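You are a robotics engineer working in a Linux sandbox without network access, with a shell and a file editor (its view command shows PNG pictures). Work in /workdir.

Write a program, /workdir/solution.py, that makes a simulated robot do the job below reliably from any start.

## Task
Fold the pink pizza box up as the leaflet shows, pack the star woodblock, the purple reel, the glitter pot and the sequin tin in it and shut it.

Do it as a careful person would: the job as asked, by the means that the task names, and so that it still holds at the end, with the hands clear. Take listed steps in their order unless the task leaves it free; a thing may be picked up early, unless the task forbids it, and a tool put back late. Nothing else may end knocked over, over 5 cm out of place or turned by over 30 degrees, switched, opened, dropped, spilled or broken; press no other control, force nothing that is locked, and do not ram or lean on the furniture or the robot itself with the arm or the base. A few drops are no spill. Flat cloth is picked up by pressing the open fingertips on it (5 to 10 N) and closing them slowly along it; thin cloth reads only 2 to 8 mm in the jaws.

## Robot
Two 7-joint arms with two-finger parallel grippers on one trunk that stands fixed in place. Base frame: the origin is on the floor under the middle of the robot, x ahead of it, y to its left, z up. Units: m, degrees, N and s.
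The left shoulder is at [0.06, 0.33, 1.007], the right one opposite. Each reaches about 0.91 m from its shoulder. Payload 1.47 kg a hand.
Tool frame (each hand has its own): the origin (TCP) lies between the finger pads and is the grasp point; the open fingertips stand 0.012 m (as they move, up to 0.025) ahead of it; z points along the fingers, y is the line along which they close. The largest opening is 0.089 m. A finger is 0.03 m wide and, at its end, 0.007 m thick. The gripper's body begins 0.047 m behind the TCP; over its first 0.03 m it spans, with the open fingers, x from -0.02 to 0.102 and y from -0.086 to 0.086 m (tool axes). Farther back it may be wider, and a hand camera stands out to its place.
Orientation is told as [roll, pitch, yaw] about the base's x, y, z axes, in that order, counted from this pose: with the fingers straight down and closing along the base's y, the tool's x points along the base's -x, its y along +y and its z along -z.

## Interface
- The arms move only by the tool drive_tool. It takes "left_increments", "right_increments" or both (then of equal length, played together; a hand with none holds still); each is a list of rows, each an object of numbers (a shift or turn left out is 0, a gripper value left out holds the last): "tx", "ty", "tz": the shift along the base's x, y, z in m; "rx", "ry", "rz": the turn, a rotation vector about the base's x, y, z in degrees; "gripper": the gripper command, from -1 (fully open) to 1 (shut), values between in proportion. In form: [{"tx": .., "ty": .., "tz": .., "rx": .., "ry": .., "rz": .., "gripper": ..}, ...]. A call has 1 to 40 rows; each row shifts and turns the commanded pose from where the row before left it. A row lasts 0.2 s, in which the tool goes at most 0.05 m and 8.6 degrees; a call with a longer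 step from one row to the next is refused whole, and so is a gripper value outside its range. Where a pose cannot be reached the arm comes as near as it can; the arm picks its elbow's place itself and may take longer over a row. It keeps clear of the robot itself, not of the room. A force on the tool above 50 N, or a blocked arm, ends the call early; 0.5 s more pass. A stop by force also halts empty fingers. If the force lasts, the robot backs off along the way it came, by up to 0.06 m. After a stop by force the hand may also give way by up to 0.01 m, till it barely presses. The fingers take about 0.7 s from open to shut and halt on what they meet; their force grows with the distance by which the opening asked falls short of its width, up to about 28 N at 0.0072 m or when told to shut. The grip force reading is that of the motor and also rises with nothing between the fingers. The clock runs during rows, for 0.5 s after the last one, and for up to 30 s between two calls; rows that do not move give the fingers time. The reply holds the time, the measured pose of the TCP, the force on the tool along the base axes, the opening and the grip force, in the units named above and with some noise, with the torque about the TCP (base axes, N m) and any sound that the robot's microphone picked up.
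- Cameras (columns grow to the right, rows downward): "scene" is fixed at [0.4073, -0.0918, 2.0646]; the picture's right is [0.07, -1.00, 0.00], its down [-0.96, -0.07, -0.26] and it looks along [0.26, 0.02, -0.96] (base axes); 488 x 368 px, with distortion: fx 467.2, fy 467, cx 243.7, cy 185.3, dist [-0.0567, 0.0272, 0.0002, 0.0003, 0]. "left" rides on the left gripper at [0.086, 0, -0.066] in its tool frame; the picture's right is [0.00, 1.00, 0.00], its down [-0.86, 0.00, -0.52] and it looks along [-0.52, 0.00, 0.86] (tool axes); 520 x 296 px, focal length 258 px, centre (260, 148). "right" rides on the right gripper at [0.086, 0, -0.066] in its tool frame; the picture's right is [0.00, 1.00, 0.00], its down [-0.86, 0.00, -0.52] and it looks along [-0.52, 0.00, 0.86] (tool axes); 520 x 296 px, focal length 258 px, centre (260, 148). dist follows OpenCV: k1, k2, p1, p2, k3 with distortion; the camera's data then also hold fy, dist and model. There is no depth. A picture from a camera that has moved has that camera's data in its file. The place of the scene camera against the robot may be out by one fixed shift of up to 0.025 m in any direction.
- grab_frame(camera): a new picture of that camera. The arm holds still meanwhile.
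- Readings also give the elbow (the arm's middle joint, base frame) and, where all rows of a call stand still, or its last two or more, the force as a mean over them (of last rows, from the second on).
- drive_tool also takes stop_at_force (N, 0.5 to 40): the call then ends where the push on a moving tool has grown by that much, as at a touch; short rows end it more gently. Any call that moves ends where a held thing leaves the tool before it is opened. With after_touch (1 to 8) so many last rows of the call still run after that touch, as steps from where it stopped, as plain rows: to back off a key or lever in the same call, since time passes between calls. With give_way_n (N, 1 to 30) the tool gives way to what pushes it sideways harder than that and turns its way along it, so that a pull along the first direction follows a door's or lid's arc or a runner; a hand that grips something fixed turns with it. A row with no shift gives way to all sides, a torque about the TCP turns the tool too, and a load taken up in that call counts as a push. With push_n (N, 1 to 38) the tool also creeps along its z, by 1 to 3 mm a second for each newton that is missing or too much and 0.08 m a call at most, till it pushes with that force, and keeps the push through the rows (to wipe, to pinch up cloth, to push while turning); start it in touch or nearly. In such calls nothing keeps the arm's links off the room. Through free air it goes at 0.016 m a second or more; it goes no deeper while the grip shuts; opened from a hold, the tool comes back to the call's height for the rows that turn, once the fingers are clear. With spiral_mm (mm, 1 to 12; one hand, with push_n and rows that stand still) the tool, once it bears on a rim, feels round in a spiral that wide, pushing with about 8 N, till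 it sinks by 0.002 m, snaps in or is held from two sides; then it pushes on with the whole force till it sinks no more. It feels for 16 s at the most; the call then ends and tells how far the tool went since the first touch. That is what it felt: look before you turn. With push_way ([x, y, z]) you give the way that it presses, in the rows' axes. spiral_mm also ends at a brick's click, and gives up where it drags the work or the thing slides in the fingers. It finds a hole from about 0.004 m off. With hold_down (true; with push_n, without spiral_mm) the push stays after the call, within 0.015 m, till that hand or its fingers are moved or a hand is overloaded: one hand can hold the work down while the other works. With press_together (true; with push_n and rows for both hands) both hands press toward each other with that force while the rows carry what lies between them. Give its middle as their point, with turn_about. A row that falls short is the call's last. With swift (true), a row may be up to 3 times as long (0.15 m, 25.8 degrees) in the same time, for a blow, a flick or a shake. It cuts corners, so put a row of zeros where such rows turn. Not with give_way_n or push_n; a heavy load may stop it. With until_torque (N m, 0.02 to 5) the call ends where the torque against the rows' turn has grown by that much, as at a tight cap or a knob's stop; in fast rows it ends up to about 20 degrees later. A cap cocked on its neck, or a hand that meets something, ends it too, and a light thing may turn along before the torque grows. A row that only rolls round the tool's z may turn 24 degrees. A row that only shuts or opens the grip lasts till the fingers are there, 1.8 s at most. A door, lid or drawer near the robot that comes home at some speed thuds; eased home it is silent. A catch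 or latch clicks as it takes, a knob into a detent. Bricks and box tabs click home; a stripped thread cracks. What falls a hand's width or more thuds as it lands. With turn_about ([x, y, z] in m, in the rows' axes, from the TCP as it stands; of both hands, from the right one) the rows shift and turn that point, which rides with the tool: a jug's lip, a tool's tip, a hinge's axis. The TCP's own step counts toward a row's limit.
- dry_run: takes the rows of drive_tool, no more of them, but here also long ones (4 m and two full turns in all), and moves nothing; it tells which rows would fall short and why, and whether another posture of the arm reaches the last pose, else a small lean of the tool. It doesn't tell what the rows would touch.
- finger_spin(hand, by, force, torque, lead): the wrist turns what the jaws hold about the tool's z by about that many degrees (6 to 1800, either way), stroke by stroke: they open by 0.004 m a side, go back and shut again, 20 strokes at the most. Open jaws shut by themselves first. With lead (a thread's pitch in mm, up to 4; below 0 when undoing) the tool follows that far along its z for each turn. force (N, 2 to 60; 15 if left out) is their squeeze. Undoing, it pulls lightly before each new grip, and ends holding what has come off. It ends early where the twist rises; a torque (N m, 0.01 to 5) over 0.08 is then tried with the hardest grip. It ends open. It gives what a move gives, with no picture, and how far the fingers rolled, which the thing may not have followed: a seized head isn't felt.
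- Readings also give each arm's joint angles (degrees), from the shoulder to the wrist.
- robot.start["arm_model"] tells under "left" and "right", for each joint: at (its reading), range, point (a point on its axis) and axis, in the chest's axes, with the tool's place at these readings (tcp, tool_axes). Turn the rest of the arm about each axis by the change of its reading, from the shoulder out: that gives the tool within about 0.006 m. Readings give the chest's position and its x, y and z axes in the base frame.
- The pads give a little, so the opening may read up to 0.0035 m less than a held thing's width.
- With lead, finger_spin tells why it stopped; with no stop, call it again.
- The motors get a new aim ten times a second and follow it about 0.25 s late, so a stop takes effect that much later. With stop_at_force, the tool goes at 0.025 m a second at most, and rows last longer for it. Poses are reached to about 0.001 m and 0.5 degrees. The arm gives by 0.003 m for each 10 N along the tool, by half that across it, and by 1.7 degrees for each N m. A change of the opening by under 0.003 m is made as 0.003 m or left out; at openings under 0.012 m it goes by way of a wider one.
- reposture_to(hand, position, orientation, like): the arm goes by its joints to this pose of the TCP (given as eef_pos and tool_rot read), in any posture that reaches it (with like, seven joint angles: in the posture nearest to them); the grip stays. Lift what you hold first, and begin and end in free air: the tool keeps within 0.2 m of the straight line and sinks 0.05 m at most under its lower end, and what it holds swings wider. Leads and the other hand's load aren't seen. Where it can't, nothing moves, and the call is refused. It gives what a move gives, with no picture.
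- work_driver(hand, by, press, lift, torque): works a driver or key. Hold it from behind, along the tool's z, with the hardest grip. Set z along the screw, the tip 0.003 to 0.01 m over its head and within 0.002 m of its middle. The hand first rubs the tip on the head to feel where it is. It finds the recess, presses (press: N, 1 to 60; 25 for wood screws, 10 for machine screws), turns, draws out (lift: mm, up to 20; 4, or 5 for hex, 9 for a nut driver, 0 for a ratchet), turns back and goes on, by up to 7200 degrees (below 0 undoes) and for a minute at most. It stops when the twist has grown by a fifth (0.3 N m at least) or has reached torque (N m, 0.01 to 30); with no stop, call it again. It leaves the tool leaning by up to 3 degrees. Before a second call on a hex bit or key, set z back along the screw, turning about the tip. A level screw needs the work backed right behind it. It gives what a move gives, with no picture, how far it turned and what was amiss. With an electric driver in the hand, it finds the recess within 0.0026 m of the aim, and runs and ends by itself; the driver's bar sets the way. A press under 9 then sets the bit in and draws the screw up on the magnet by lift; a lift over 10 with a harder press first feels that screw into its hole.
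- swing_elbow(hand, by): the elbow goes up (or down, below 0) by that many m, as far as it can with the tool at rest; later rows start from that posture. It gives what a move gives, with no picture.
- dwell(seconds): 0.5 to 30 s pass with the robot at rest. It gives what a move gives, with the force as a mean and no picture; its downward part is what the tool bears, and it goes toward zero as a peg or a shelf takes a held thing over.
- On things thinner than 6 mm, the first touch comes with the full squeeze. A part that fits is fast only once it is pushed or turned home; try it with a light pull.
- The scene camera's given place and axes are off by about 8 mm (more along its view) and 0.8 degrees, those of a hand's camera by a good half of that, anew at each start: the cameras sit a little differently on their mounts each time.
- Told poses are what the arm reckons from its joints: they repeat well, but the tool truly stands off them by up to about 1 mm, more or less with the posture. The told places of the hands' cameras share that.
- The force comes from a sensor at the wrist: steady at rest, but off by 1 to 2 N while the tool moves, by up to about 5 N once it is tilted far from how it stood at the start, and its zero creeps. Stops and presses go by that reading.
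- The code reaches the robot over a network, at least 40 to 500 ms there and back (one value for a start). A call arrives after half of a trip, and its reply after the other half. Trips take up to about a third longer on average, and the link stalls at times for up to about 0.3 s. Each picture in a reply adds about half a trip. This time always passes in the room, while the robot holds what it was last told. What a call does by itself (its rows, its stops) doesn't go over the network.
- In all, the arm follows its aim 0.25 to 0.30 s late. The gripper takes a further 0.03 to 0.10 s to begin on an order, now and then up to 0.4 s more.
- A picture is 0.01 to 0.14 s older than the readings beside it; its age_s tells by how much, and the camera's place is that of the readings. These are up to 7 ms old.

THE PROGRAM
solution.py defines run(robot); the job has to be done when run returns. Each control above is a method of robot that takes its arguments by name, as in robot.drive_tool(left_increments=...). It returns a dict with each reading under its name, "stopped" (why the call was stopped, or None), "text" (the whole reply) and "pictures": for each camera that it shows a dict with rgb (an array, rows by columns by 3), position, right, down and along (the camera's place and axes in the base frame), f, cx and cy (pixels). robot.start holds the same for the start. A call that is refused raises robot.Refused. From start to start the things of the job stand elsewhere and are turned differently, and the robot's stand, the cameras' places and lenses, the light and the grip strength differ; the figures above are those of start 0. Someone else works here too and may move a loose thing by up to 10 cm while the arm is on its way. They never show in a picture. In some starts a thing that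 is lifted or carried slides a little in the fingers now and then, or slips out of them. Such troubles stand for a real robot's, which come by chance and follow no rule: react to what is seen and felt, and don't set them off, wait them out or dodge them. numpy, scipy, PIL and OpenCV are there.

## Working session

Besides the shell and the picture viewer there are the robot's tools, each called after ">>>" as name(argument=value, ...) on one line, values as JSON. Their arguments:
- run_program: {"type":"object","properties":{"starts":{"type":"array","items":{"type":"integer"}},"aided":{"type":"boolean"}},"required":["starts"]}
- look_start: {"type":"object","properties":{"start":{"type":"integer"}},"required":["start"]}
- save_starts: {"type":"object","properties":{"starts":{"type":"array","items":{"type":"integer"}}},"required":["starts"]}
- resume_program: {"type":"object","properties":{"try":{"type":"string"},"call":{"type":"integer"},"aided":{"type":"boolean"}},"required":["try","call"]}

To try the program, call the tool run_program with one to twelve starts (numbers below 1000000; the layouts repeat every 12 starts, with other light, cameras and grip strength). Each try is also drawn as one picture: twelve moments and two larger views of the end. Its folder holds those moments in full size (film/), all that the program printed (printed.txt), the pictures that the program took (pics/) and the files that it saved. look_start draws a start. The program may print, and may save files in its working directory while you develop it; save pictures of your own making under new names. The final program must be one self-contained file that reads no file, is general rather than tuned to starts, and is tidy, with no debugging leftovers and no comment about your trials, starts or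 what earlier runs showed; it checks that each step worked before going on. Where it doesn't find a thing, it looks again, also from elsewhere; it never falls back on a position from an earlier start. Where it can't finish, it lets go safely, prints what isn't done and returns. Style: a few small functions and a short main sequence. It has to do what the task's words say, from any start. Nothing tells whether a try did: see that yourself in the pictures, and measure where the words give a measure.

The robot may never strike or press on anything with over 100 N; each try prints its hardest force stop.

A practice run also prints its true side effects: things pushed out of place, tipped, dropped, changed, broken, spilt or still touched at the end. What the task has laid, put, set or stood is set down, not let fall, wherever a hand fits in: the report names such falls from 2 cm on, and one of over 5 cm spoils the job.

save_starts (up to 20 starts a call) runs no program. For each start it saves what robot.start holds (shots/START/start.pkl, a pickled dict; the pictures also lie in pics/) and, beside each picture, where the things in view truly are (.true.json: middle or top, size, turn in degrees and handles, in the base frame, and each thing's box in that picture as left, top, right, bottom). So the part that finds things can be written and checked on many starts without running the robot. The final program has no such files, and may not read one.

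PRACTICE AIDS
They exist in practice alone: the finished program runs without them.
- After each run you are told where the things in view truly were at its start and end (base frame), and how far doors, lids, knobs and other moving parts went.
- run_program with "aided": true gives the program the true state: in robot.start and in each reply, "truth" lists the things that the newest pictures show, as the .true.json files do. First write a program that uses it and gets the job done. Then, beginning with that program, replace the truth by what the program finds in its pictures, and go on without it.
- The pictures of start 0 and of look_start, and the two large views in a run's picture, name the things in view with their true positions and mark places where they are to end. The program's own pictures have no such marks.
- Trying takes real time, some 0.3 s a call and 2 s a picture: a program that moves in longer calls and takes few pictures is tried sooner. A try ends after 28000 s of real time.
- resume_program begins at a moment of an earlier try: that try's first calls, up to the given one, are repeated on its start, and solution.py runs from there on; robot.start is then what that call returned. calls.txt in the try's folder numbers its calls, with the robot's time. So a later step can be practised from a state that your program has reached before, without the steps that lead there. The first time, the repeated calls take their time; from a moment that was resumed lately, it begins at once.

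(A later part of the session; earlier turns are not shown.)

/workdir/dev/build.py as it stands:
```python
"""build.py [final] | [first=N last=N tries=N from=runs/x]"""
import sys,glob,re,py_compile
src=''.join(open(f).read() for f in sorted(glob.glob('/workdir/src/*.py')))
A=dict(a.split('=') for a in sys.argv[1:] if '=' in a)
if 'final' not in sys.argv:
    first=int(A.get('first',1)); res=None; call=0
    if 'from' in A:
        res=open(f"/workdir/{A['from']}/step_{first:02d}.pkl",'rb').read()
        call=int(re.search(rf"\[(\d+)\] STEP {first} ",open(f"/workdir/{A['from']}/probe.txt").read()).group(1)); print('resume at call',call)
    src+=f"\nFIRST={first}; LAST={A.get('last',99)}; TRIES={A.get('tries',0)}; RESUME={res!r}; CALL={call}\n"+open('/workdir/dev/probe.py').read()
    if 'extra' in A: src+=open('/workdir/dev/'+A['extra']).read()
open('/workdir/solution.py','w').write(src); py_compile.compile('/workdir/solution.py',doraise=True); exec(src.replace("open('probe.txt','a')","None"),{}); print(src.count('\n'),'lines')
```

```bash
cd /workdir; ls; wc -l src/*; cat src/6_pack.py
```

```text
__pycache__
a.png
all_scene.png
b.png
dev
dev_old
leaf.png
pics
runs
shots
solution.py
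src
src_044
start0
  227 src/1_geometry.py
  263 src/2_vision.py
  197 src/3_hand.py
  121 src/4_place.py
  275 src/5_fold.py
  242 src/6_pack.py
   84 src/7_main.py
 1409 total


# ---------------------------------------------------------------- packing and shutting

SLOTS = {'star woodblock': (32, -40), 'purple reel': (32, 28),
         'glitter pot': (-30, -34), 'sequin tin': (-30, 32)}
CARRY_HEIGHT = .049
EASY_REACH = .78
RIGHTING = 50  # turned by this much, a thing that lies on its side settles on its face


def things_on_table(job, view):
    return find_things(view, (job.edge, -.8), (job.edge + .55, .8), .002)


def close_up(hand, thing):
    """See a thing from straight above, following it if it has been moved."""
    for height in (.24, .24, .2, .3, .24):
        outward = level(thing.middle - shoulder(hand.side))
        point = thing.middle - unit(outward) * .02
        view = hand.look_down(point, height, azimuth(outward))
        seen = find_things(view, point - .16, point + .16, .001).get(thing.name)
        if seen and length(seen.middle - thing.middle) < .02:
            return view, seen
        thing = seen or thing
    raise Failed(f'the {thing.name} is not where it was')


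def grasp_pose(base, yaw, tilt, width):
    """The pose that holds a thing standing at base, the fingers leaning out along yaw."""
    tip = base + heading(yaw) * .006 * sin(tilt) + UP * (.004 + .015 * abs(sin(tilt)))
    return by_tip(tip, leaning(heading(yaw), tilt, heading(yaw)), width)


def least_tilt(hand, base, yaw):
    """How far the fingers have to lean for the wrist to be in reach."""
    return next((tilt for tilt in range(5, 56, 5)
                 if hand.reaches(*grasp_pose(base, yaw, tilt, .07)[:2])), None)


def choose_grasp(hand, thing, least):
    """The yaw, tilt and width to grasp with: square to the thing's sides where reach allows."""
    outward = azimuth(thing.middle - shoulder(hand.side))
    off = (outward - thing.yaw) / 90
    quarters = 2 * int(off // 2) + 1 if thing.fallen else round(off)
    cornered = thing.fallen or thing.name in ('star woodblock', 'sequin tin')
    for yaw in sweep(thing.yaw + 90 * quarters if cornered else outward, outward, 5):
        tilt = least_tilt(hand, thing.middle, yaw)
        if tilt:
            break
    return yaw, max(tilt or 55, least), THINGS[thing.name][0][1 - quarters % 2] * MM


def in_tray(job, point):
    return (abs(job.box.local(point)[:2]) < 80).all()


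def pick(job, hand, view, thing, least):
    """Grasp a thing that this view shows; gives its place and the grasp's yaw and tilt."""
    base = thing.middle + UP * .003 * in_tray(job, thing.middle)
    yaw, tilt, width = choose_grasp(hand, thing, least)
    position, R, opening = grasp_pose(base, yaw, tilt, width + .028)
    hand.travel((position + UP * (.07 if thing.fallen else .05), R, opening), .1)
    if likeness(thing, view, job.view(hand.side)) < (.3 if thing.fallen else .5):
        raise Failed(f'the {thing.name} has been moved')
    hand.travel((position, R, opening), 0)
    hand.jaws(0.)
    if not .017 < hand.opening < width + .016:
        raise Failed(f'the {thing.name} is not between the fingers')
    return base, yaw, tilt


def carry(hand, grasps, height):
    """Take what is held through places, each with a yaw and a tilt, low down, and set it down."""
    width = hand.opening

    def pose(place, yaw, tilt, lift):
        return grasp_pose(place + UP * lift, yaw, tilt, width)[:2] + (None,)

    hand.follow([pose(*grasps[0], .008)], .005, carrying=True)
    hand.follow([pose(*grasp, TABLE + height - grasp[0][2]) for grasp in grasps]
                + [pose(*grasps[-1], .022)], .02, carrying=True)
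    if hand.opening < .012:
        raise Failed('it slipped out of the fingers')
    if not hand.follow([pose(*grasps[-1], -.011)], .003, carrying=True, stop_at_force=3):
        hand.follow([pose(*grasps[-1], .04), pose(*grasps[0], .04)], .02)
        raise Failed('there is nothing to set it on')
    hand.jaws(hand.opening + .008)
    hand.shift(UP * .012, .006)


def in_the_way(job, points, shift):
    """Whether the blank sweeps over these points on its slide, and whether later work does."""
    outline = np.concatenate([job.box.at(*RIMS[name][0][::3].T[:, :, None]) for name in PANELS])
    swept = np.concatenate([outline + shift * t for t in np.linspace(0, 1, 12)])
    hull = cv2.convexHull(np.float32(swept[:, :2] / MM))
    gap = np.array([-cv2.pointPolygonTest(hull, (x / MM, y / MM), True) for x, y, _ in points])
    circle = length(points[:, :2] - (job.edge + .04, 0)) < .3
    return gap < 35, circle | (points[:, 0] < job.edge + .085)


def free_spot(job, view, hand, start, shift, reach):
    """The nearest bare place within that reach that is out of the way, for good if there is one."""
    rgb, points = view.plan((job.edge, -.7), (job.edge + .45, .7), .003, 0)
    classes = colour_classes(rgb, .003)
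    bare = cv2.erode(np.uint8(classes['table'] & classes['even']), disc(17), borderValue=0)
    spots = points[::3, ::3][bare[::3, ::3] > 0]
    spots = spots[hand.distance(spots) < reach]
    now, later = in_the_way(job, spots, shift)
    _, soon = in_the_way(job, spots * (1, .95, 1) - (.012, 0, 0), shift)
    cost = length(spots - start) + (later | soon) + 10 * now
    if not (cost < 10).any():
        raise Failed('there is no free place on the table')
    return spots[np.argmin(cost)]


def set_aside(job, scene, thing, shift=0.):
    """Move a thing to a free place, and lay it flat there if it has fallen on its side."""
    hand = job.nearest_hand(thing.middle)
    view, thing = close_up(hand, thing)
    spot = free_spot(job, scene, hand, thing.middle, shift, .66 if thing.fallen else .74)
    base, yaw, tilt = pick(job, hand, view, thing, 40 if thing.fallen else 20)
    end = spot, azimuth(spot - shoulder(hand.side)), tilt - RIGHTING * thing.fallen
    carry(hand, [(base, yaw, tilt), end], CARRY_HEIGHT if in_tray(job, base) else .035)


def clear_way(job, sliding):
    """Set aside the things that lie in the way of the slide, or else of the folding."""
    for _ in range(2 * len(THINGS)):
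        scene = find_box(job)
        shift = way_to_work(job, 'side')
        for thing in things_on_table(job, scene).values():
            now, later = in_the_way(job, thing.middle[None], shift)
            far = job.nearest_hand(thing.middle).distance(thing.middle) > EASY_REACH
            if now[0] if sliding else later[0] or far:
                set_aside(job, scene, thing, shift)
                break
        else:
            return
    raise Failed('things still lie in the way')


def packed_things(job, expected):
    """The things that lie flat well inside the box; looks from elsewhere while one is missed."""
    job.lid_hand.rest()
    packed = set()
    for x, y, height in ((-45, 0, .27), (-30, -70, .24), (-30, 0, .36)):
        if not expected <= packed:
            view = job.front_hand.look_down(job.box.at(x, y), height)
            seen = find_things(view, job.box.origin - .2, job.box.origin + .2, .001)
            packed |= {name for name, middle, _, fallen in seen.values() if not fallen
                       and (abs(job.box.local(middle)[:2]) + THINGS[name][0][0] / 2 < 68).all()}
    return packed


def seek(job, scene, name):
    """Find a thing in the scene camera's view, or else from above with either hand."""
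    seen = things_on_table(job, scene)
    for hand in job.hands:
        for x, y in ((.1, .05), (.25, .15), (.1, .35), (.25, .45)):
            if name not in seen:
                point = np.array([job.edge + x, y * SIDE[hand.side], 0])
                seen = things_on_table(job, hand.look_down(point, .36))
        hand.rest()
    if name not in seen:
        raise Failed(f'the {name} is not to be seen')
    return seen[name]


def pack(job, name, packed):
    """Put a thing in its place in the box, going round the open lid rather than over it."""
    scene = find_box(job)
    thing = seek(job, scene, name)
    inspect(job, job.front_hand, 0, .33)
    job.front_hand.rest()
    box, hand = job.box, job.nearest_hand(thing.middle)
    view, thing = close_up(hand, thing)
    if thing.fallen:
        set_aside(job, scene, thing)
        raise Failed(f'the {name} had to be laid flat first')
    slot, square = box.at(*SLOTS[name], 3), azimuth(box.ex)
    side = box.local(thing.middle)[1]
    way = [box.at(185, y) for y in (330, 40) if side > max(y, 60)] + [slot]
    least = max(least_tilt(hand, place, square) or 55 for place in way)
    base, yaw, tilt = pick(job, hand, view, thing, least)
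    carry(hand, [(base, yaw, tilt)] + [(place, square, tilt) for place in way], CARRY_HEIGHT)
    hand.rest()
    packed = packed_things(job, packed | {name})
    if name not in packed:
        raise Failed(f'the {name} is not in the box')
    return packed


def on_cover(box, angle, radius):
    """A point on the outside of the lid, which turns with the back wall until that stands."""
    if angle <= 90:
        return on_lid(box, 0, 38.5 + radius, angle, -1.5), lid_axes(box, angle)[1]
    return on_panel(box.at(0, 86.5, 40), box.ey, UP, radius, angle)


def shut(job):
    """Bring the lid over with one hand while the other steadies the box and tucks the flap in."""
    inspect(job, job.front_hand, 0, .33)
    box, front, back = job.box, job.front_hand, job.lid_hand
    lid = box.angles['back wall'] + box.angles['lid']

    def lifting(angle):
        return touching(*on_cover(box, angle, 146), leaning(-box.ey, 48, box.ex))

    def lowering(angle):
        behind = box.at(0, np.interp(angle, (135, 163), (94, 88.5)), 33)
        return spanning(behind, on_cover(box, angle, 67)[0], box.ex)

    def tucking(y, z, tilt):
        R = leaning(box.ey, tilt, -box.ey)
        return by_tip(box.at(0, y, z) + R[:, 0] * .015, R, 0.)

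    front.travel(by_tip(box.at(0, -78, 56), leaning(box.ey, 25, box.ex), 0.))
    front.hold_down(12)
    start, R, _ = lifting(max(lid - 14, 8))
    back.travel((start + box.ey * .05, R, 0.), .19)
    back.follow([lifting(a) for a in sweep(max(lid - 14, 8), 135, 4)], .012, pause=1)
    back.follow([lowering(135)], .008, pause=1)
    front.pressing = False
    front.shift(UP * .022, .004)
    front.shift(UP * .01 - box.ey * .08)
    front.travel(tucking(-125, 30, 15), .09)
    front.follow([tucking(-88.5, 30, 15)], .005)
    back.follow([lowering(a) for a in sweep(135, 163, 4)], .006, pause=1)
    front.follow([tucking(-92, 34, 15), tucking(-92, 46, 10), tucking(-76.5, 45, 5)], .003, pause=1)
    back.follow([lowering(a) for a in sweep(163, 175, 2)], .002, pause=1)
    front.follow([tucking(-95, 45, 5), tucking(-95, 75, 0), tucking(-61, 75, 0)], .008)
    front.touch_down(.045)
    front.press(8, [{}] * 10)
    back.shift(UP * .03, .004)
    back.rest()
    job.call('dwell', seconds=10)
    front.release()
    job.box = box.changed(angles={'back wall': 88, 'lid': 92, 'flap': 85})
    angles = inspect(job, front, -40, .28, [('lid', 30, 100)])
    if angles['back wall'] + angles['lid'] < 174:
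        raise Failed('the lid does not stay down')
```

```bash
cd /workdir; cat src/7_main.py; cat src/3_hand.py
```

```text
# ---------------------------------------------------------------- the job

def back_off(job):
    """Set down what is held, let go and take both hands clear of the table."""
    for hand in sorted(job.hands, key=lambda hand: hand.pressing):
        if not hand.resting and not hand.pressing:
            if hand.asked == 0 and hand.opening > .015:
                hand.shift(-UP * (hand.tip[2] - TABLE), .004, stop_at_force=3)
            if hand.asked == 0 and hand.opening > .001:
                hand.jaws(min(hand.opening + .015, OPEN))
            if hand.tip[2] < TABLE + .01 and hand.tip[0] < (job.edge or 0) + .01:
                hand.shift(-hand.axes[:, 2] * .04, .01, stop_at_force=15)
        hand.rest()


def attempt(job, what, step, *arguments, tries=4):
    """Do a step; if it goes wrong, take the hands away, find the box anew and do it again."""
    for count in range(tries):
        try:
            if count:
                back_off(job)
                find_box(job)
            return step(job, *arguments)
        except Failed as trouble:
            print(f'{what}: {trouble}')
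    raise Failed(what)


def survey(job):
    find_box(job)
    calibrate(job, [job.nearest_hand(job.box.at(0, BALANCE))])
    job.box = Box(job.box.origin, job.box.yaw, -np.sign(cos(job.box.yaw)))


def lay_out(job):
    clear_way(job, sliding=True)
    bring(job, 'side')
    calibrate(job, job.hands)


def fold_box(job):
    attempt(job, 'folding the first side', fold_side, 1)
    attempt(job, 'making room', clear_way, False, tries=6)
    attempt(job, 'turning the blank', turn_round, job.front_hand, 90 - 90 * job.box.mirror)
    attempt(job, 'folding the second side', fold_side, -1)
    for s in (-1, 1):
        attempt(job, 'folding the front ears', fold_ear, 'front ear', s)
    attempt(job, 'raising the front wall', raise_front)
    attempt(job, 'locking the front wall', lock_front)
    for s in (-1, 1):
        attempt(job, 'folding the back ears', fold_ear, 'back ear', s)
    attempt(job, 'raising the back wall', raise_back)
    for s in (-1, 1, 0):
        attempt(job, 'folding the wings and the flap', start_crease, s)
    attempt(job, 'creasing the wings and the flap', finish_creases)


def pack_box(job):
    packed = set()
    for name in 2 * list(SLOTS):
        if name not in packed:
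            packed = attempt(job, f'packing the {name}', pack, name, packed, tries=6)
    if len(packed) < len(SLOTS):
        raise Failed('packing the box')


def run(robot):
    job = Job(robot)
    try:
        attempt(job, 'finding the blank', survey)
        attempt(job, 'bringing the blank to the edge', lay_out, tries=6)
        attempt(job, 'making room', clear_way, False, tries=6)
        fold_box(job)
        pack_box(job)
        attempt(job, 'shutting the box', shut)
        print('The box is folded, packed and shut.')
    except Failed as step:
        print(f'Not done: {step}, and what comes after it.')
    try:
        back_off(job)
    except Failed as trouble:
        print(f'The hands are not clear: {trouble}')


# ---------------------------------------------------------------- moving

class Job:
    """The robot, its latest readings, and what is known of the table."""

    def __init__(self, robot):
        self.robot, self.reading = robot, robot.start
        self.hands = [Hand(self, side) for side in SIDE]
        self.errors = {camera: np.zeros(6) for camera in ('scene', *SIDE)}
        self.box = Box(np.zeros(3), 0)
        self.edge = None
        self.clicks = 0

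    def call(self, control, **arguments):
        try:
            reply = getattr(self.robot, control)(**arguments)
        except self.robot.Refused as refusal:
            raise Failed(f'{control} was refused: {refusal}') from None
        if 'left_eef_pos' in reply:
            self.reading = reply
        self.clicks += sum(heard.count('click') for heard in re.findall('heard.*', reply['text']))
        return reply

    def view(self, camera):
        picture = self.call('grab_frame', camera=camera)['pictures'][camera]
        return View(camera, picture, self.errors)

    def nearest_hand(self, point):
        return min(self.hands, key=lambda hand: hand.distance(point))

    @property
    def front_hand(self):
        return self.nearest_hand(-self.box.ey)

    @property
    def lid_hand(self):
        return self.nearest_hand(self.box.ey)


class Hand:
    """One arm. A pose is the TCP's position, the tool's axes and an opening (None: as it is)."""

    def __init__(self, job, side):
        self.job, self.side = job, side
        self.asked = self.opening
        self.pressing = self.resting = False

    @property
    def opening(self):
        return self.job.reading[self.side + '_opening']

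    @property
    def force(self):
        return np.array(self.job.reading[self.side + '_ft_force'])

    @property
    def position(self):
        return np.array(self.job.reading[self.side + '_eef_pos'])

    @property
    def axes(self):
        angles = self.job.reading[self.side + '_tool_rot']
        return Rotation.from_euler('xyz', angles, degrees=True).as_matrix() @ FINGERS_DOWN

    @property
    def tip(self):
        return self.position + self.axes[:, 2] * tip_ahead(self.opening)

    def distance(self, point):
        return length(level(point - shoulder(self.side)))

    def reaches(self, position, R):
        wrist = (position - shoulder(self.side)) @ R - (0, 0, WRIST_BEHIND)
        return np.hypot(wrist[2], length(wrist[:2]) - WRIST_ASIDE) < ARM_REACH

    def drive(self, rows, **options):
        self.resting = False
        return self.job.call('drive_tool', **{self.side + '_increments': list(rows)}, **options)

    def rows(self, way, step):
        """The rows that lead through the poses, each with the pose at which it ends."""
        p, R, w = self.position, self.axes, self.asked
        rows = []
        for q, Q, v in way:
            v, turn = w if v is None else v, turn_between(R, Q)
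            count = int(np.ceil(max(1, length(q - p) / step, length(turn) / 8.3)))
            for t in np.arange(1, count + 1) / count:
                row = dict(zip(('tx', 'ty', 'tz', 'rx', 'ry', 'rz'),
                               (np.append(q - p, turn) / count).tolist()))
                if v != w:
                    row['gripper'] = gripper(w + (v - w) * t)
                rows.append((row, (p + (q - p) * t, turned(turn * t) @ R, w + (v - w) * t)))
            p, R, w = q, Q, v
        return rows

    def follow(self, way, step=.045, pause=0, carrying=False, **options):
        """Go through the poses. Tells whether a stop_at_force ended it; other stops are faults."""
        for _ in range(8):
            rows, poses = zip(*self.rows(way, step))
            done = min(len(rows), 40 - pause)
            reply = self.drive(rows[:done] + ({},) * pause * (done == len(rows)), **options)
            stopped, row = reply['stopped'] or '', re.search(r'stopped in row (\d+)', reply['text'])
            if row:
                done = int(np.clip(int(row.group(1)), 1, done))
            self.asked, way = poses[done - 1][2], poses[done:]
            if "robot's body" in reply['text'] and length(poses[done - 1][0] - self.position) > .02:
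                raise Failed(f'the {self.side} arm would meet the trunk')
            if 'held thing' in stopped:
                if carrying:
                    raise Failed('it slipped out of the fingers')
            elif stopped:
                if 'stop_at_force' in options:
                    return True
                raise Failed(f'the {self.side} hand was stopped: {stopped}')
            if not way:
                return False
        raise Failed(f'the {self.side} hand does not get on')

    def shift(self, by, step=.045, **options):
        return self.follow([(self.position + by, self.axes, None)], step, **options)

    def jaws(self, opening):
        self.asked = opening
        self.drive([{'gripper': gripper(opening)}])

    def travel(self, goal, over=.13):
        """Go up, across at that height over the table and down, the last of it by touch."""
        target, R, opening = goal
        (lean0, yaw0), (lean1, yaw1) = lean_and_yaw(self.axes), lean_and_yaw(R)
        start, end = (p + UP * max(0, TABLE + over - p[2]) for p in (self.position, target))
        out0, out1 = (azimuth(p - shoulder(self.side)) for p in (start, end))
        yaw0, yaw1 = out0 + wrap(yaw0 - out0), out1 + wrap(yaw1 - out1)
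        swing = np.hypot(yaw1 - yaw0, length(lean1 - lean0))
        count = int(np.ceil(max(1, length(end - start) / .044, swing / 8)))
        way = [(start, self.axes, None)] + [
            (start + (end - start) * t,
             turned(lean0 + (lean1 - lean0) * t) @ aim(-UP, heading(yaw0 + (yaw1 - yaw0) * t)),
             opening) for t in np.arange(1, count + 1) / count]
        guarded = min(end[2] - target[2], max(.015, TABLE + .055 - target[2]))
        self.follow(way + [(target + UP * guarded, R, opening)])
        for _ in range(2):
            if length(self.position - target) > .0012:
                if self.follow([goal], .005, stop_at_force=10):
                    raise Failed(f'something is in the way of the {self.side} hand')
        if length(self.position - target) > .004 or length(turn_between(self.axes, R)) > 2.5:
            raise Failed(f'the {self.side} hand cannot reach its place')

    def touch_down(self, depth=.025):
        if not self.shift(-UP * depth, .004, stop_at_force=3):
            raise Failed(f'the {self.side} hand felt nothing under it')

    def press(self, force, rows=({},) * 6, keep=False):
        self.pressing = True
        self.drive(rows, push_n=force, push_way=[0, 0, -1], hold_down=keep)

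    def hold_down(self, force):
        """Press on what lies under the fingers and keep doing so, with no push sideways."""
        self.touch_down()
        self.press(force, keep=True)
        ease = self.rows([(self.position + level(self.force) * .0007, self.axes, None)], .003)
        self.press(force, [row for row, _ in ease], keep=True)

    def release(self):
        if self.pressing:
            self.pressing = False
            self.shift(UP * .012, .004)
            self.shift(UP * .06)

    def rest(self):
        """Go to the side, out of the scene camera's view, into a plain posture."""
        if self.resting:
            return
        self.release()
        if self.position[2] < TABLE + .2:
            self.shift(UP * (TABLE + .22 - self.position[2]))
        home = np.array([.3, .42 * SIDE[self.side], TABLE + .24])
        try:
            self.job.call('reposture_to', hand=self.side, position=home.tolist(),
                          orientation=[0, 0, 180], like=[0, -40, 0, 145, 0, 75, 0])
        except Failed:
            self.travel((home, aim(-UP, heading(0)), None), .24)
        self.resting = True

    def look_down(self, point, height, yaw=0):
        """A picture from straight above a point, or as near as the arm gets, fingers shut."""
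        R = leaning(heading(yaw), HAND_CAMERA_TILT, heading(yaw))
        goal = level(point) + UP * (TABLE + height) - R @ HAND_CAMERA
        nearer = goal - np.arange(0, .5, .005)[:, None] * unit(level(goal - shoulder(self.side)))
        self.travel((next((p for p in nearer if self.reaches(p, R)), goal), R, 0.), height - .1)
        self.drive([{}])
        return self.job.view(self.side)


def gripper(opening):
    return float(np.clip(1 - 2 * opening / OPEN, -1, 1))
```

```bash
cd /workdir; python3 dev/dry.py 2>&1 | tail -20; python3 dev/build.py final; awk 'length>100' solution.py | head; wc -l solution.py; md5sum solution.py; cat src/2_vision.py
```

```text
0.45 fold_side1:r409/l437 !the blank di turn_round0:l615/r284 fold_side-1:r437/l409 fold_ear-1:l427/r345 fold_ear1:r507 raise_front:r316 !the tabs did lock_front:r442 fold_ear-1:r459/l458 fold_ear1:l596 raise_back:l463 start_crease-1:l331 start_crease1:l519 start_crease0:l515 finish_creases:l487/r500 shut:r451/l513
0.48 fold_side1:r430/l465 !the blank di turn_round0:l639/r284 fold_side-1:r465/l430 fold_ear-1:l453/r372 fold_ear1:r535 raise_front:r344 !the tabs did lock_front:r469 fold_ear-1:r485/l482 fold_ear1:l623 raise_back:l483 start_crease-1:l354 start_crease1:l548 start_crease0:l538 finish_creases:l517/r525 shut:r478/l537
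0.531 fold_side1:r467/l514 !the blank di turn_round0:l677/r284 fold_side-1:r514/l467 fold_ear-1:l499/r418 fold_ear1:r583 raise_front:r394 !the tabs did lock_front:r516 fold_ear-1:r531/l524 fold_ear1:l615 raise_back:l520 start_crease-1:l405 start_crease1:l597 start_crease0:l580 finish_creases:l567/r568 shut:r524/l579
0.57 fold_side1:r497/l551 !the blank di turn_round0:l677/r284 fold_side-1:r551/l497 fold_ear-1:l534/r455 fold_ear1:r620 raise_front:r432 !the tabs did lock_front:r553 fold_ear-1:r566/l557 fold_ear1:l650 raise_back:l550 start_crease-1:l444 start_crease1:l635 start_crease0:l613 finish_creases:l606/r602 shut:r560/l612
1409 lines
1409 solution.py
351eda0fec151aaa1bbb0c89636e63de  solution.py


# ---------------------------------------------------------------- seeing

class View:
    """A picture with its camera. The mounting error is a turn (degrees) and a shift (mm)."""

    def __init__(self, camera, picture, errors):
        self.camera, self.picture, self.errors = camera, picture, errors
        self.rgb = np.asarray(picture['rgb'], np.float32)
        self.pink = cv2.GaussianBlur(self.rgb @ np.float32([1, -2, 1]), (0, 0), .7)
        self.given = np.array([picture[axis] for axis in ('right', 'down', 'along')], float).T
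        self.eye = np.array(picture['position'], float)

    def pixels(self, points, nudge=0.):
        error, lens = self.errors[self.camera] + nudge, self.picture
        seen = ((points - self.eye) @ self.given - error[3:] * MM) @ turned(error[:3])
        x, y = np.moveaxis(seen[..., :2] / np.maximum(seen[..., 2:], .02), -1, 0).clip(-3, 3)
        k1, k2, p1, p2, k3 = lens.get('dist', np.zeros(5))
        r = np.minimum(x * x + y * y, 1)
        gain = 1 + r * (k1 + r * (k2 + r * k3))
        u = lens['f'] * (x * gain + 2 * p1 * x * y + p2 * (r + 2 * x * x)) + lens['cx']
        v = lens.get('fy', lens['f']) * (y * gain + 2 * p2 * x * y + p1 * (r + 2 * y * y))
        return np.stack([u, v + lens['cy']], axis=-1) - .5

    def shows(self, pixels, margin=2):
        far = np.array(self.pink.shape[::-1]) - 1 - margin
        return ((pixels > margin) & (pixels < far)).all(axis=-1)

    def plan(self, low, high, step, height):
        """The picture redrawn on a level grid, and the grid's points."""
        x, y = np.meshgrid(*(np.arange(a, b, step) for a, b in zip(low[:2], high)), indexing='ij')
        points = np.dstack([x, y, np.full_like(x, TABLE + height)])
        return sample(self.rgb, self.pixels(points)), points


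def sample(image, pixels):
    return cv2.remap(image, pixels.astype(np.float32), None, cv2.INTER_LINEAR)


def filled(shape, outlines):
    mask = np.zeros(shape, np.uint8)
    for outline in outlines:
        cv2.fillPoly(mask, [np.round(outline * 8).astype(np.int32)], 1, shift=3)
    return mask.astype(np.float32)


def disc(radius):
    return cv2.getStructuringElement(cv2.MORPH_ELLIPSE, (2 * round(radius) + 1,) * 2)


def rim_points(box, view):
    faces = box.faces(view.eye)
    return np.concatenate([origin + RIMS[name][0] @ axes for name, axes, origin, _ in faces])


RIM_PANEL = np.concatenate([[i] * len(RIMS[name][0]) for i, name in enumerate(PANELS)])
RIM_IS_CUT = np.concatenate([RIMS[name][2] for name in PANELS])


def expected_edges(box, view):
    """The rim points' pixels and outward normals, and at which of them the pink should end."""
    faces, points = list(box.faces(view.eye)), rim_points(box, view)
    outward = np.concatenate([RIMS[name][1] @ axes for name, axes, _, _ in faces])
    onward = np.concatenate([RIMS[name][1][:, ::-1] * (1, -1) @ axes for name, axes, _, _ in faces])
    pixels = view.pixels(points)
    normals = unit(view.pixels(points + onward) - pixels)[:, ::-1] * (1, -1)
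    normals *= np.sign(np.sum(normals * (view.pixels(points + outward) - pixels), 1))[:, None]
    visible, covered = view.shows(pixels), np.zeros(len(points), bool)
    for i, (name, axes, origin, toward) in enumerate(faces):
        mask = filled(view.pink.shape, [view.pixels(origin + PANELS[name][2] @ axes)])
        over = sample(mask, np.stack([pixels, pixels + 2 * normals])) > .5
        visible &= ~(over[0] & ((points - origin) @ toward < -2 * MM) & (RIM_PANEL != i))
        covered |= over[1]
    return pixels, normals, visible & (RIM_IS_CUT | ~covered)


def pink_drop(view, pixels, normals, offsets):
    """How sharply the pink ends at each offset along each normal; about 1 at the card's edge."""
    spots = pixels[:, None] + normals[:, None] * offsets[:, None]
    drop = 0
    for aside in (-1, 0, 1):
        beside = spots + aside * normals[:, None, ::-1] * (1, -1)
        drop += (sample(view.pink, beside - normals[:, None])
                 - sample(view.pink, beside + normals[:, None])) / 3
    table, card = np.percentile(view.pink, (20, 98))
    return drop * view.shows(spots) / (.5 * max(card - table, 40))


def find_edges(box, view, reach):
    """The rim points that have an edge within that many pixels, their normals, and those edges."""
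    pixels, normals, expected = expected_edges(box, view)
    offsets = np.arange(-reach, reach + .1, .25)
    drop = pink_drop(view, pixels, normals, offsets)
    best = np.argmax(drop * (1 - .4 * abs(offsets) / reach), axis=1)
    found = expected & (drop[np.arange(len(best)), best] > .35) & (abs(offsets[best]) < reach)
    return found, normals[found], (pixels + normals * offsets[best, None])[found], expected


POSE_NOISE = 4  # px; the arm's own error shifts all the edges of a picture alike


def fit(box, views, calibrate=False, reaches=(10, 6, 3, 2, 2)):
    """Move the box and its bent panels onto the edges in the pictures; or the cameras too.

    Gives the box and the share of its edges that were found.
    """
    bent = [name for name in PANELS if box.angles[name] not in (0, LOCKED.get(name))]
    cameras = sorted({view.camera for view in views}) if calibrate else []
    mounts = [np.repeat((.5, 12) if camera == 'scene' else (.3, 4), 3) for camera in cameras]
    spread = np.concatenate([[50, 50, 20], [4] * len(bent)] + [m / POSE_NOISE for m in mounts])

    def model(change):
        angles = {name: box.angles[name] + d for name, d in zip(bent, change[3:])}
        nudges = dict(zip(cameras, change[3 + len(bent):].reshape(-1, 6)))
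        return box.changed(change[:3] * MM, change[2], angles), nudges

    def misses(change, edges):
        trial, nudges = model(change)
        return np.concatenate([
            np.sum((view.pixels(rim_points(trial, view)[found], nudges.get(view.camera, 0.))
                    - spots) * normals, axis=1)
            for view, (found, normals, spots, _) in zip(views, edges)])

    bends = np.zeros(3 + len(bent))
    for reach in reaches:
        edges = [find_edges(box, view, reach) for view in views]
        change = np.zeros(len(spread))
        miss = misses(change, edges)
        slope = np.stack([misses(.01 * d, edges) - miss for d in np.eye(len(spread))], 1) / .01
        so_far = np.concatenate([bends] + [views[0].errors[camera] for camera in cameras])
        for _ in range(8):
            weighted = slope.T / (1 + ((miss + slope @ change) / (reach / 4)) ** 2)
            change = -np.linalg.solve(weighted @ slope + np.diag(spread ** -2.),
                                      weighted @ miss + so_far / spread ** 2)
        box, nudges = model(change)
        bends += change[:len(bends)]
        for camera, nudge in nudges.items():
            views[0].errors[camera] += nudge
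    return box, sum(e[0].sum() for e in edges) / max(sum(e[3].sum() for e in edges), 1)


def scan_fold(box, view, name, low, high):
    """The box with that panel at the angle, within the range, that best explains the picture."""
    def support(angle):
        pixels, normals, expected = expected_edges(box.changed(angles={name: angle}), view)
        drop = pink_drop(view, pixels, normals, np.array([-1., 0., 1.])).max(axis=1)
        return np.sum(drop.clip(0, 1)[expected] - .25)

    return box.changed(angles={name: max(sweep(low, high, 2), key=support)})


def search_box(box, view):
    """Fit the box, folded as it is, to the largest patch of pink in the picture."""
    threshold = np.mean(np.percentile(view.pink, (20, 98)))
    pink = cv2.morphologyEx(np.uint8(view.pink > threshold), cv2.MORPH_CLOSE, disc(1))
    count, labels, stats, middles = cv2.connectedComponentsWithStats(pink)
    if count < 2:
        return box, 0.
    largest = 1 + np.argmax(stats[1:, cv2.CC_STAT_AREA])

    def drawn(trial):
        return filled(pink.shape, [view.pixels(origin + PANELS[name][2] @ axes)
                                   for name, axes, origin, _ in trial.faces(view.eye)]) > 0

    def centred(trial):
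        for _ in range(3):
            middle = np.argwhere(drawn(trial)).mean(axis=0)[::-1]
            pixels = view.pixels(trial.origin + np.eye(3) * (1, 1, 0) * MM)
            shift = np.linalg.solve((pixels[:2] - pixels[2]).T, middles[largest] - middle)
            trial = trial.changed(np.append(shift, 0) * MM)
        return trial

    ahead = view.eye + view.given[:, 2] * (TABLE - view.eye[2]) / view.given[2, 2]
    trials = [centred(box.changed(ahead - box.origin, turn)) for turn in range(0, 360, 6)]
    trials.sort(key=lambda trial: np.sum(drawn(trial) ^ (labels == largest)))
    other_way = next(trial for trial in trials if abs(wrap(trial.yaw - trials[0].yaw)) > 90)
    return max((fit(trial, [view]) for trial in (trials[0], other_way)), key=lambda f: f[1])


def find_table_edge(view, box):
    """The x of the table's near edge: the line along y across which the colour changes most."""
    middle = box.at(0, 70)
    rgb, points = view.plan(middle - (.32, .45, 0), middle + (-.03, .45, 0), MM, 0)
    colour = cv2.blur(np.log(rgb + 4), (9, 1))
    step = length(colour[6:] - colour[:-6]) * (rgb[6:].min(axis=2) * rgb[:-6].min(axis=2) > 0)
    profile = np.sort(step, axis=1)[:, :step.shape[1] * 6 // 10].mean(axis=1)
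    return points[3 + np.argmax(cv2.blur(profile, (1, 3))), 0, 0]


def tones_of(rgb):
    """Brightness, greenness and blueness."""
    mix = np.float32([[1 / 3, -.5, -1], [1 / 3, 1, 0], [1 / 3, -.5, 1]])
    return cv2.GaussianBlur(np.log(rgb + 4) @ mix, (0, 0), 1)


def colour_classes(rgb, step):
    """Sort a plan's pixels by their tones against those of the bare table."""
    tones = tones_of(rgb)
    brown = (tones[..., 0] > 4.2) & (abs(tones[..., 1] - .03) < .09) & (tones[..., 2] < -.2)
    usual = np.median(tones[brown], axis=0) if brown.any() else np.float32([5, .03, -.4])
    like = np.float32(abs(tones - usual) < (.4, .06, .12)).min(axis=2, keepdims=True)
    window = (round(.12 / step),) * 2
    local = ((cv2.blur(tones * like, window) + .02 * usual)
             / (cv2.blur(like, window)[..., None] + .02))
    bright, green, blue = np.moveaxis(tones - local, 2, 0)
    card = (green < -.06) & (blue < .33)
    lit = (bright > -.75) & ~card
    even = cv2.morphologyEx(tones, cv2.MORPH_GRADIENT, disc(2)).max(axis=2) < .13
    return {'table': lit & (abs(green) < .09) & (abs(blue) < .15) & (bright < .2),
            'even': even,
            'card': card,
            'purple': lit & (green < -.2),
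            'green': lit & (green > .15) & (blue > .05) & (bright < .2),
            'gold': lit & (green > .1) & (blue < .05),
            'pale': lit & (bright > .1) & (bright + blue > .3)}


def patches(odd, ground, step):
    """The patches of a mask that are of a thing's size and have the table or card round them."""
    odd = cv2.morphologyEx(np.uint8(odd), cv2.MORPH_CLOSE, disc(.003 / step))
    for outline in cv2.findContours(odd, cv2.RETR_LIST, cv2.CHAIN_APPROX_SIMPLE)[0]:
        if .018 < np.sqrt(cv2.contourArea(outline)) * step < .09:
            blob = cv2.morphologyEx(filled(odd.shape, [outline]), cv2.MORPH_OPEN, disc(.006 / step))
            around = cv2.dilate(blob, disc(.014 / step)) > cv2.dilate(blob, disc(3))
            if blob.any() and ground[around].mean() >= .5:
                yield blob > 0


def find_things(view, low, high, step):
    """The things in a part of the picture: by their tops, or else by whatever of them shows."""
    rgb, points = view.plan(low, high, step, .022)
    classes = colour_classes(rgb, step)
    ground = classes['table'] | classes['card']
    tops = classes['purple'] | classes['green'] | classes['gold'] | classes['pale']
    found = []
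    for doubt, odd, leeway in ((0, tops, .5), (1, ~ground, .8)):
        for inside in patches(odd, ground, step):
            name = next((name for name, (_, colour, share) in THINGS.items()
                         if classes[colour][inside].mean() > share / (1 + 3 * doubt)), None)
            if name:
                corners = cv2.boxPoints(cv2.minAreaRect(np.float32(points[inside][:, :2] / MM)))
                sides = sorted(np.diff(corners[:3], axis=0), key=length, reverse=True)
                scale = length(np.array(sides)) / THINGS[name][0][:2]
                middle = level(points[inside].mean(axis=0)) + UP * TABLE
                misfit = abs(np.log(scale)).max()
                if misfit < leeway:
                    thing = Thing(name, middle, azimuth(sides[0]), scale[1] < .78)
                    found.append((doubt + misfit, thing))
    return {thing.name: thing for _, thing in sorted(found, key=lambda f: -f[0])}


def likeness(thing, before, after):
    """How well a thing's top in one picture matches what a later one shows at that place."""
    across, depth, height = np.array(THINGS[thing.name][0]) * MM
    middle, height = thing.middle, depth if thing.fallen else height

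    def reliefs(view, half):
        tones = tones_of(view.plan(middle - half, middle + half, MM, height)[0])
        return cv2.split(tones - cv2.GaussianBlur(tones, (0, 0), 5))

    return max(cv2.matchTemplate(new, old, cv2.TM_CCOEFF_NORMED).max() for new, old
               in zip(reliefs(after, .55 * across + .008), reliefs(before, .55 * across)))
```

```bash
cd /workdir; cat src/1_geometry.py src/4_place.py
```

```text
"""Fold the pink pizza box as its leaflet shows, pack four things in it and shut it.

The card is too thin to be taken off the table top, so each first fold is begun from
below, where that part of the blank juts out over the table's edge. One hand holds the
box down while the other creases. Lengths on the box are in mm, all others in m.
"""
import re
from collections import namedtuple

import cv2
import numpy as np
from scipy.spatial.transform import Rotation

MM = 1e-3
UP = np.array([0., 0., 1.])
TABLE = .74
OPEN = .0889
SIDE = {'left': 1, 'right': -1}
FINGERS_DOWN = np.diag([-1., 1., -1.])
WRIST_BEHIND, WRIST_ASIDE = .247, .076  # the wrist joint, from the TCP
ARM_REACH = .638  # from the shoulder to the wrist joint
HAND_CAMERA = np.array([.086, 0., -.066])
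HAND_CAMERA_TILT = 31.2

# size in mm, the colour that tells the thing, and the least share of it in its top
THINGS = {'purple reel': ((50, 50, 20), 'purple', .1),
          'sequin tin': ((45, 35, 20), 'green', .3),
          'glitter pot': ((37, 37, 25), 'gold', .15),
          'star woodblock': ((36, 34, 25), 'pale', .5)}

# as seen from above; yaw is that of the long side, and fallen means lying on its side
Thing = namedtuple('Thing', 'name middle yaw fallen')


class Failed(Exception):
    """A step did not do what it should."""


# ---------------------------------------------------------------- geometry

def sin(degrees):
    return np.sin(np.radians(degrees))


def cos(degrees):
    return np.cos(np.radians(degrees))


def wrap(degrees):
    return (degrees + 180) % 360 - 180


def length(v):
    return np.linalg.norm(v, axis=-1)


def unit(v):
    return v / np.maximum(length(v), 1e-9)[..., None]


def level(v):
    return v * (1, 1, 0)


def azimuth(v):
    return np.degrees(np.arctan2(v[1], v[0]))


def heading(degrees):
    return np.array([cos(degrees), sin(degrees), 0.])


def turned(rotation_vector):
    return Rotation.from_rotvec(rotation_vector, degrees=True).as_matrix()


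def turn_between(R0, R1):
    return Rotation.from_matrix(R1 @ R0.T).as_rotvec(degrees=True)


def sweep(first, last, step=8):
    return np.linspace(first, last, int(np.ceil(abs(last - first) / step)) + 1)


def shoulder(side):
    return np.array([.06, .33 * SIDE[side], 1.007])


def aim(along, camera):
    """Tool axes with the fingers along one direction and the hand's camera toward another."""
    z = unit(along)
    x = unit(camera - z * (z @ camera))
    return np.stack([x, np.cross(z, x), z], axis=1)


def leaning(toward, tilt, camera):
    return aim(unit(toward) * sin(tilt) - UP * cos(tilt), camera)


def lean_and_yaw(R):
    lean = unit(np.cross(-UP, R[:, 2])) * np.degrees(np.arccos(np.clip(-R[2, 2], -1, 1)))
    return lean, azimuth(turned(-lean) @ R[:, 0])


def tip_ahead(opening):
    """How far the fingertips stand ahead of the TCP."""
    return np.sqrt(.055 ** 2 - (opening / 2 - .009) ** 2) - .030


def by_tip(tip, R, opening):
    """The pose (position, axes, opening) that has the middle of the fingertips at tip."""
    return tip - R[:, 2] * tip_ahead(opening), R, opening


def touching(point, push, R, opening=0., finger=None):
    """The pose in which the shut fingers, or the one on that side, meet a face at point."""
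    signs = (-1, 1) if finger is None else (np.sign(R[:, 1] @ finger),)
    profile = ((0, 0), (7, 0), (13, -10))
    corners = [(x, s * y, z) for x in (-15, 15) for s in signs for y, z in profile]
    tip = point - push * max(np.array(corners) @ R.T @ push) * MM
    return by_tip(tip - R[:, 1] * np.mean(signs) * opening / 2, R, opening)


def spanning(first, second, camera):
    """The pose that has one fingertip at each of two points."""
    along = np.cross(camera, second - first)
    return by_tip((first + second) / 2, aim(-along * np.sign(along[2]), camera),
                  length(second - first))


# ---------------------------------------------------------------- the box

def blank():
    """Each panel's parent, the way it points from its crease, and its outline, lying flat.

    x runs across the blank and y toward the lid. An outline begins and ends on its crease.
    """
    def mirrored(*half):
        return list(half) + [(-x, y) for x, y in reversed(half)]

    panels = {
        'floor': (None, None, mirrored((81.5, -86.5), (81.5, 86.5))),
        'front wall': ('floor', (0, -1), mirrored((83, -86.5), (83, -125))),
        'wall top': ('front wall', (0, -1), mirrored((79.5, -125), (79.5, -131))),
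        'inner wall': ('wall top', (0, -1), mirrored(
            (79.5, -131), (76.5, -168), (63, -168), (63, -171), (27, -171), (27, -168))),
        'back wall': ('floor', (0, 1), mirrored((81, 86.5), (81, 125))),
        'lid': ('back wall', (0, 1), mirrored((77, 125), (77, 288))),
        'flap': ('lid', (0, 1), mirrored((71.5, 288), (60, 318))),
    }
    for s in (-1, 1):
        for name, parent, out, outline in (
                ('side', 'floor', (s, 0),
                 [(81.5, -83.5), (120, -83.5), (120, 83.5), (81.5, 83.5)]),
                ('front ear', ('side', s), (0, -1),
                 [(118, -83.5), (118, -114), (108.5, -132.5), (85, -132.5), (85, -83.5)]),
                ('back ear', ('side', s), (0, 1),
                 [(118, 83.5), (118, 108.5), (107, 128.5), (85, 128.5), (85, 83.5)]),
                ('wing', 'lid', (s, 0),
                 [(77, 131), (89, 135.5), (99, 146), (107, 163), (107, 269.5), (77, 281)])):
            panels[name, s] = (parent, out, [(s * x, y) for x, y in outline])
    return {name: (parent, out, np.array(outline, float))
            for name, (parent, out, outline) in panels.items()}


PANELS = blank()
LOCKED = {'front wall': 89, 'wall top': 82, 'inner wall': 97,  # the angles that the tabs hold
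          **{(name, s): 89 for name in ('side', 'front ear') for s in (-1, 1)}}


def rim(name):
    """Points round a panel, the outward direction at each, and whether the card is cut there."""
    outline = PANELS[name][2]
    following = np.roll(outline, -1, axis=0)
    winding = np.sign(np.sum(outline[:, 0] * following[:, 1] - outline[:, 1] * following[:, 0]))
    creases = [other[[0, -1]] for parent, _, other in PANELS.values() if parent == name]
    rows = []
    for i, (a, b) in enumerate(zip(outline, following)):
        along = unit(b - a)
        out = winding * np.array([along[1], -along[0]])
        creased = i == len(outline) - 1 or any(abs((c - a) @ out).max() < .1 for c in creases)
        count = int(length(b - a) // 5)
        rows += [(*(a + (b - a) * (k + .5) / count), *out, not creased) for k in range(count)]
    rows = np.array(rows)
    return rows[:, :2], rows[:, 2:4], rows[:, 4] > 0


RIMS = {name: rim(name) for name in PANELS}


class Box:
    """Where the box lies and how far each of its panels is folded."""

    def __init__(self, origin, yaw, mirror=1, angles=None):
        self.origin = level(origin) + UP * TABLE
        self.yaw = yaw
        self.mirror = mirror
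        self.angles = dict(angles or dict.fromkeys(PANELS, 0.))
        self.ex = heading(yaw) * mirror
        self.ey = heading(yaw + 90)

    def changed(self, shift=0., turn=0., angles=()):
        return Box(self.origin + shift, self.yaw + turn, self.mirror,
                   {**self.angles, **dict(angles)})

    def at(self, x, y, z=0):
        return self.origin + (self.ex * x + self.ey * y + UP * z) * MM

    def local(self, point):
        return (point - self.origin) @ np.array([self.ex, self.ey, UP]).T / MM

    def frame(self, name):
        """A panel's axes, and where the flat blank's origin gets to with it, mid-card."""
        parent, out, outline = PANELS[name]
        if parent is None:
            return np.stack([self.ex, self.ey, UP], axis=1), self.at(0, 0, 1.5)
        axes, origin = self.frame(parent)
        crease = np.append(outline[0], 0) * MM
        folded = axes @ turned(np.array([out[1], -out[0], 0]) * self.angles[name])
        return folded, origin + (axes - folded) @ crease

    def faces(self, eye):
        """Each panel's axes, and the origin of the face that it turns to that point."""
        for name in PANELS:
            axes, origin = self.frame(name)
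            toward = axes[:, 2] * np.sign((eye - origin) @ axes[:, 2])
            yield name, axes[:, :2].T * MM, origin + toward * 1.5 * MM, toward


# ---------------------------------------------------------------- finding and placing the box

UPRIGHT_REACH = .69  # the x to which an upright hand gets straight ahead of the robot
BALANCE = 70  # y of the flat blank's centre of mass
WORK_POINT = {'side': (81.5, 35), 'front': (35, -150), 'lid': (80, 256)}  # put on the table's edge


def overview(job):
    for hand in job.hands:
        hand.rest()
    return job.view('scene')


def find_box(job):
    """Find the box anywhere on the table with the scene camera."""
    for _ in range(3):
        view = overview(job)
        box, share = search_box(job.box, view)
        if share > .5:
            job.box = box
            return view
    raise Failed('the box is not to be seen')


def inspect(job, hand, y=BALANCE, height=.3, folds=()):
    """Measure the box from above. folds gives the range to search for each panel just folded."""
    view = hand.look_down(job.box.at(0, y) - (.02, 0, 0), height)
    box = job.box
    for name, low, high in folds:
        box = scan_fold(box, view, name, low, high)
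    box, share = fit(box, [view], reaches=(8, 4, 2, 2))
    if share < .4:
        raise Failed('the box is not where it was')
    job.box = box
    return box.angles


def calibrate(job, hands):
    """Find how the cameras sit on their mounts from several views of the flat blank."""
    views = [find_box(job)]
    for hand in hands:
        for yaw, y, height in ((0, .14, .3), (85, .08, .22), (-85, -.08, .22), (0, -.14, .24)):
            point = job.box.at(0, BALANCE) + (-.02, y * SIDE[hand.side], 0)
            views.append(hand.look_down(point, height, yaw * SIDE[hand.side]))
        hand.rest()
    box, _ = fit(job.box, views[1:2], reaches=(30, 20, 10, 5))
    job.box, share = fit(box, views, calibrate=True, reaches=(14, 10, 6, 3, 2, 2))
    if share < .5:
        raise Failed('the pictures of the blank do not agree')
    job.edge = find_table_edge(views[0], job.box)


def way_to_work(job, stage):
    """The shift that brings the box before the robot, jutting out as that stage needs."""
    box, (x, y) = job.box, WORK_POINT[stage]
    near = min(box.at(x, y)[0], box.at(-x, y)[0])
    return np.array([job.edge - near, -box.at(0, BALANCE)[1], 0])


def bring(job, stage):
    """Slide the box to its place under a fingertip."""
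    for _ in range(4):
        shift = way_to_work(job, stage)
        if abs(shift[0]) < .006 and abs(shift[1]) < .02:
            return
        for hand in job.hands:
            hand.rest()
        point = job.box.at(0, 10, 15)
        hand = job.nearest_hand(point + shift / 2)
        R = leaning(level(point - shoulder(hand.side)), 15, heading(0))
        hand.travel(by_tip(point, R, 0.), .19)
        hand.touch_down()
        rows = hand.rows([(hand.position + shift * 1.14, hand.axes, None)], .005)
        for first in range(0, len(rows), 35):
            hand.press(10, [{}] * 5 * (first == 0) + [row for row, _ in rows[first:first + 35]])
        find_box(job)
    raise Failed('the box does not slide to its place')


def clamp(job, stage, hand, y, force=30):
    """Have the box in its place with that hand holding its floor down."""
    if hand.pressing:
        return
    bring(job, stage)
    box = job.box
    other, = set(job.hands) - {hand}
    front = hand is job.front_hand
    other.rest()
    far = box.ex * np.sign(box.ex[0])
    R = leaning(box.ey * (1 if front else -1), 35, far)
    hand.travel(by_tip(box.at(0, y, 18) + far * .012, R, 0.), .19)
    hand.hold_down(force)
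    inspect(job, other, *((190, .33) if front else (-80, .28)))


def turn_round(job, hand, goal_yaw):
    """Take the blank by the side that stands and swing it round, so that the other is near."""
    sense = -SIDE[hand.side]
    inspect(job, hand)
    box = job.box
    R = aim(-UP, -box.ey)
    hand.travel(by_tip(box.at(84, 45, 19), R, .045))
    hand.follow([by_tip(box.at(82, 45, 16), R, .02)])
    hand.jaws(0.)
    if not .001 < hand.opening < .007:
        raise Failed('the side wall is not between the fingers')
    start, middle = hand.position, box.at(0, BALANCE)
    angle = wrap(goal_yaw - box.yaw - 90 * sense) + 90 * sense
    near, way = job.edge + .03, []
    end = np.clip(UPRIGHT_REACH - .082, near, job.edge + .081)
    for t in np.linspace(0, 1, 38):
        x = np.interp(t, (0, .2, .8, 1), (middle[0], near, near, end))
        pivot, turn = (x, middle[1] * (1 - t), TABLE + .002), turned(UP * angle * t)
        way.append((pivot + turn @ (start - middle), turn @ R, None))
    hand.follow(way + [(way[-1][0] - UP * .002, way[-1][1], None)], carrying=True)
    hand.jaws(.045)
    find_box(job)
    if abs(wrap(job.box.yaw - goal_yaw)) > 4:
        raise Failed('the blank did not turn with the hand')
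```

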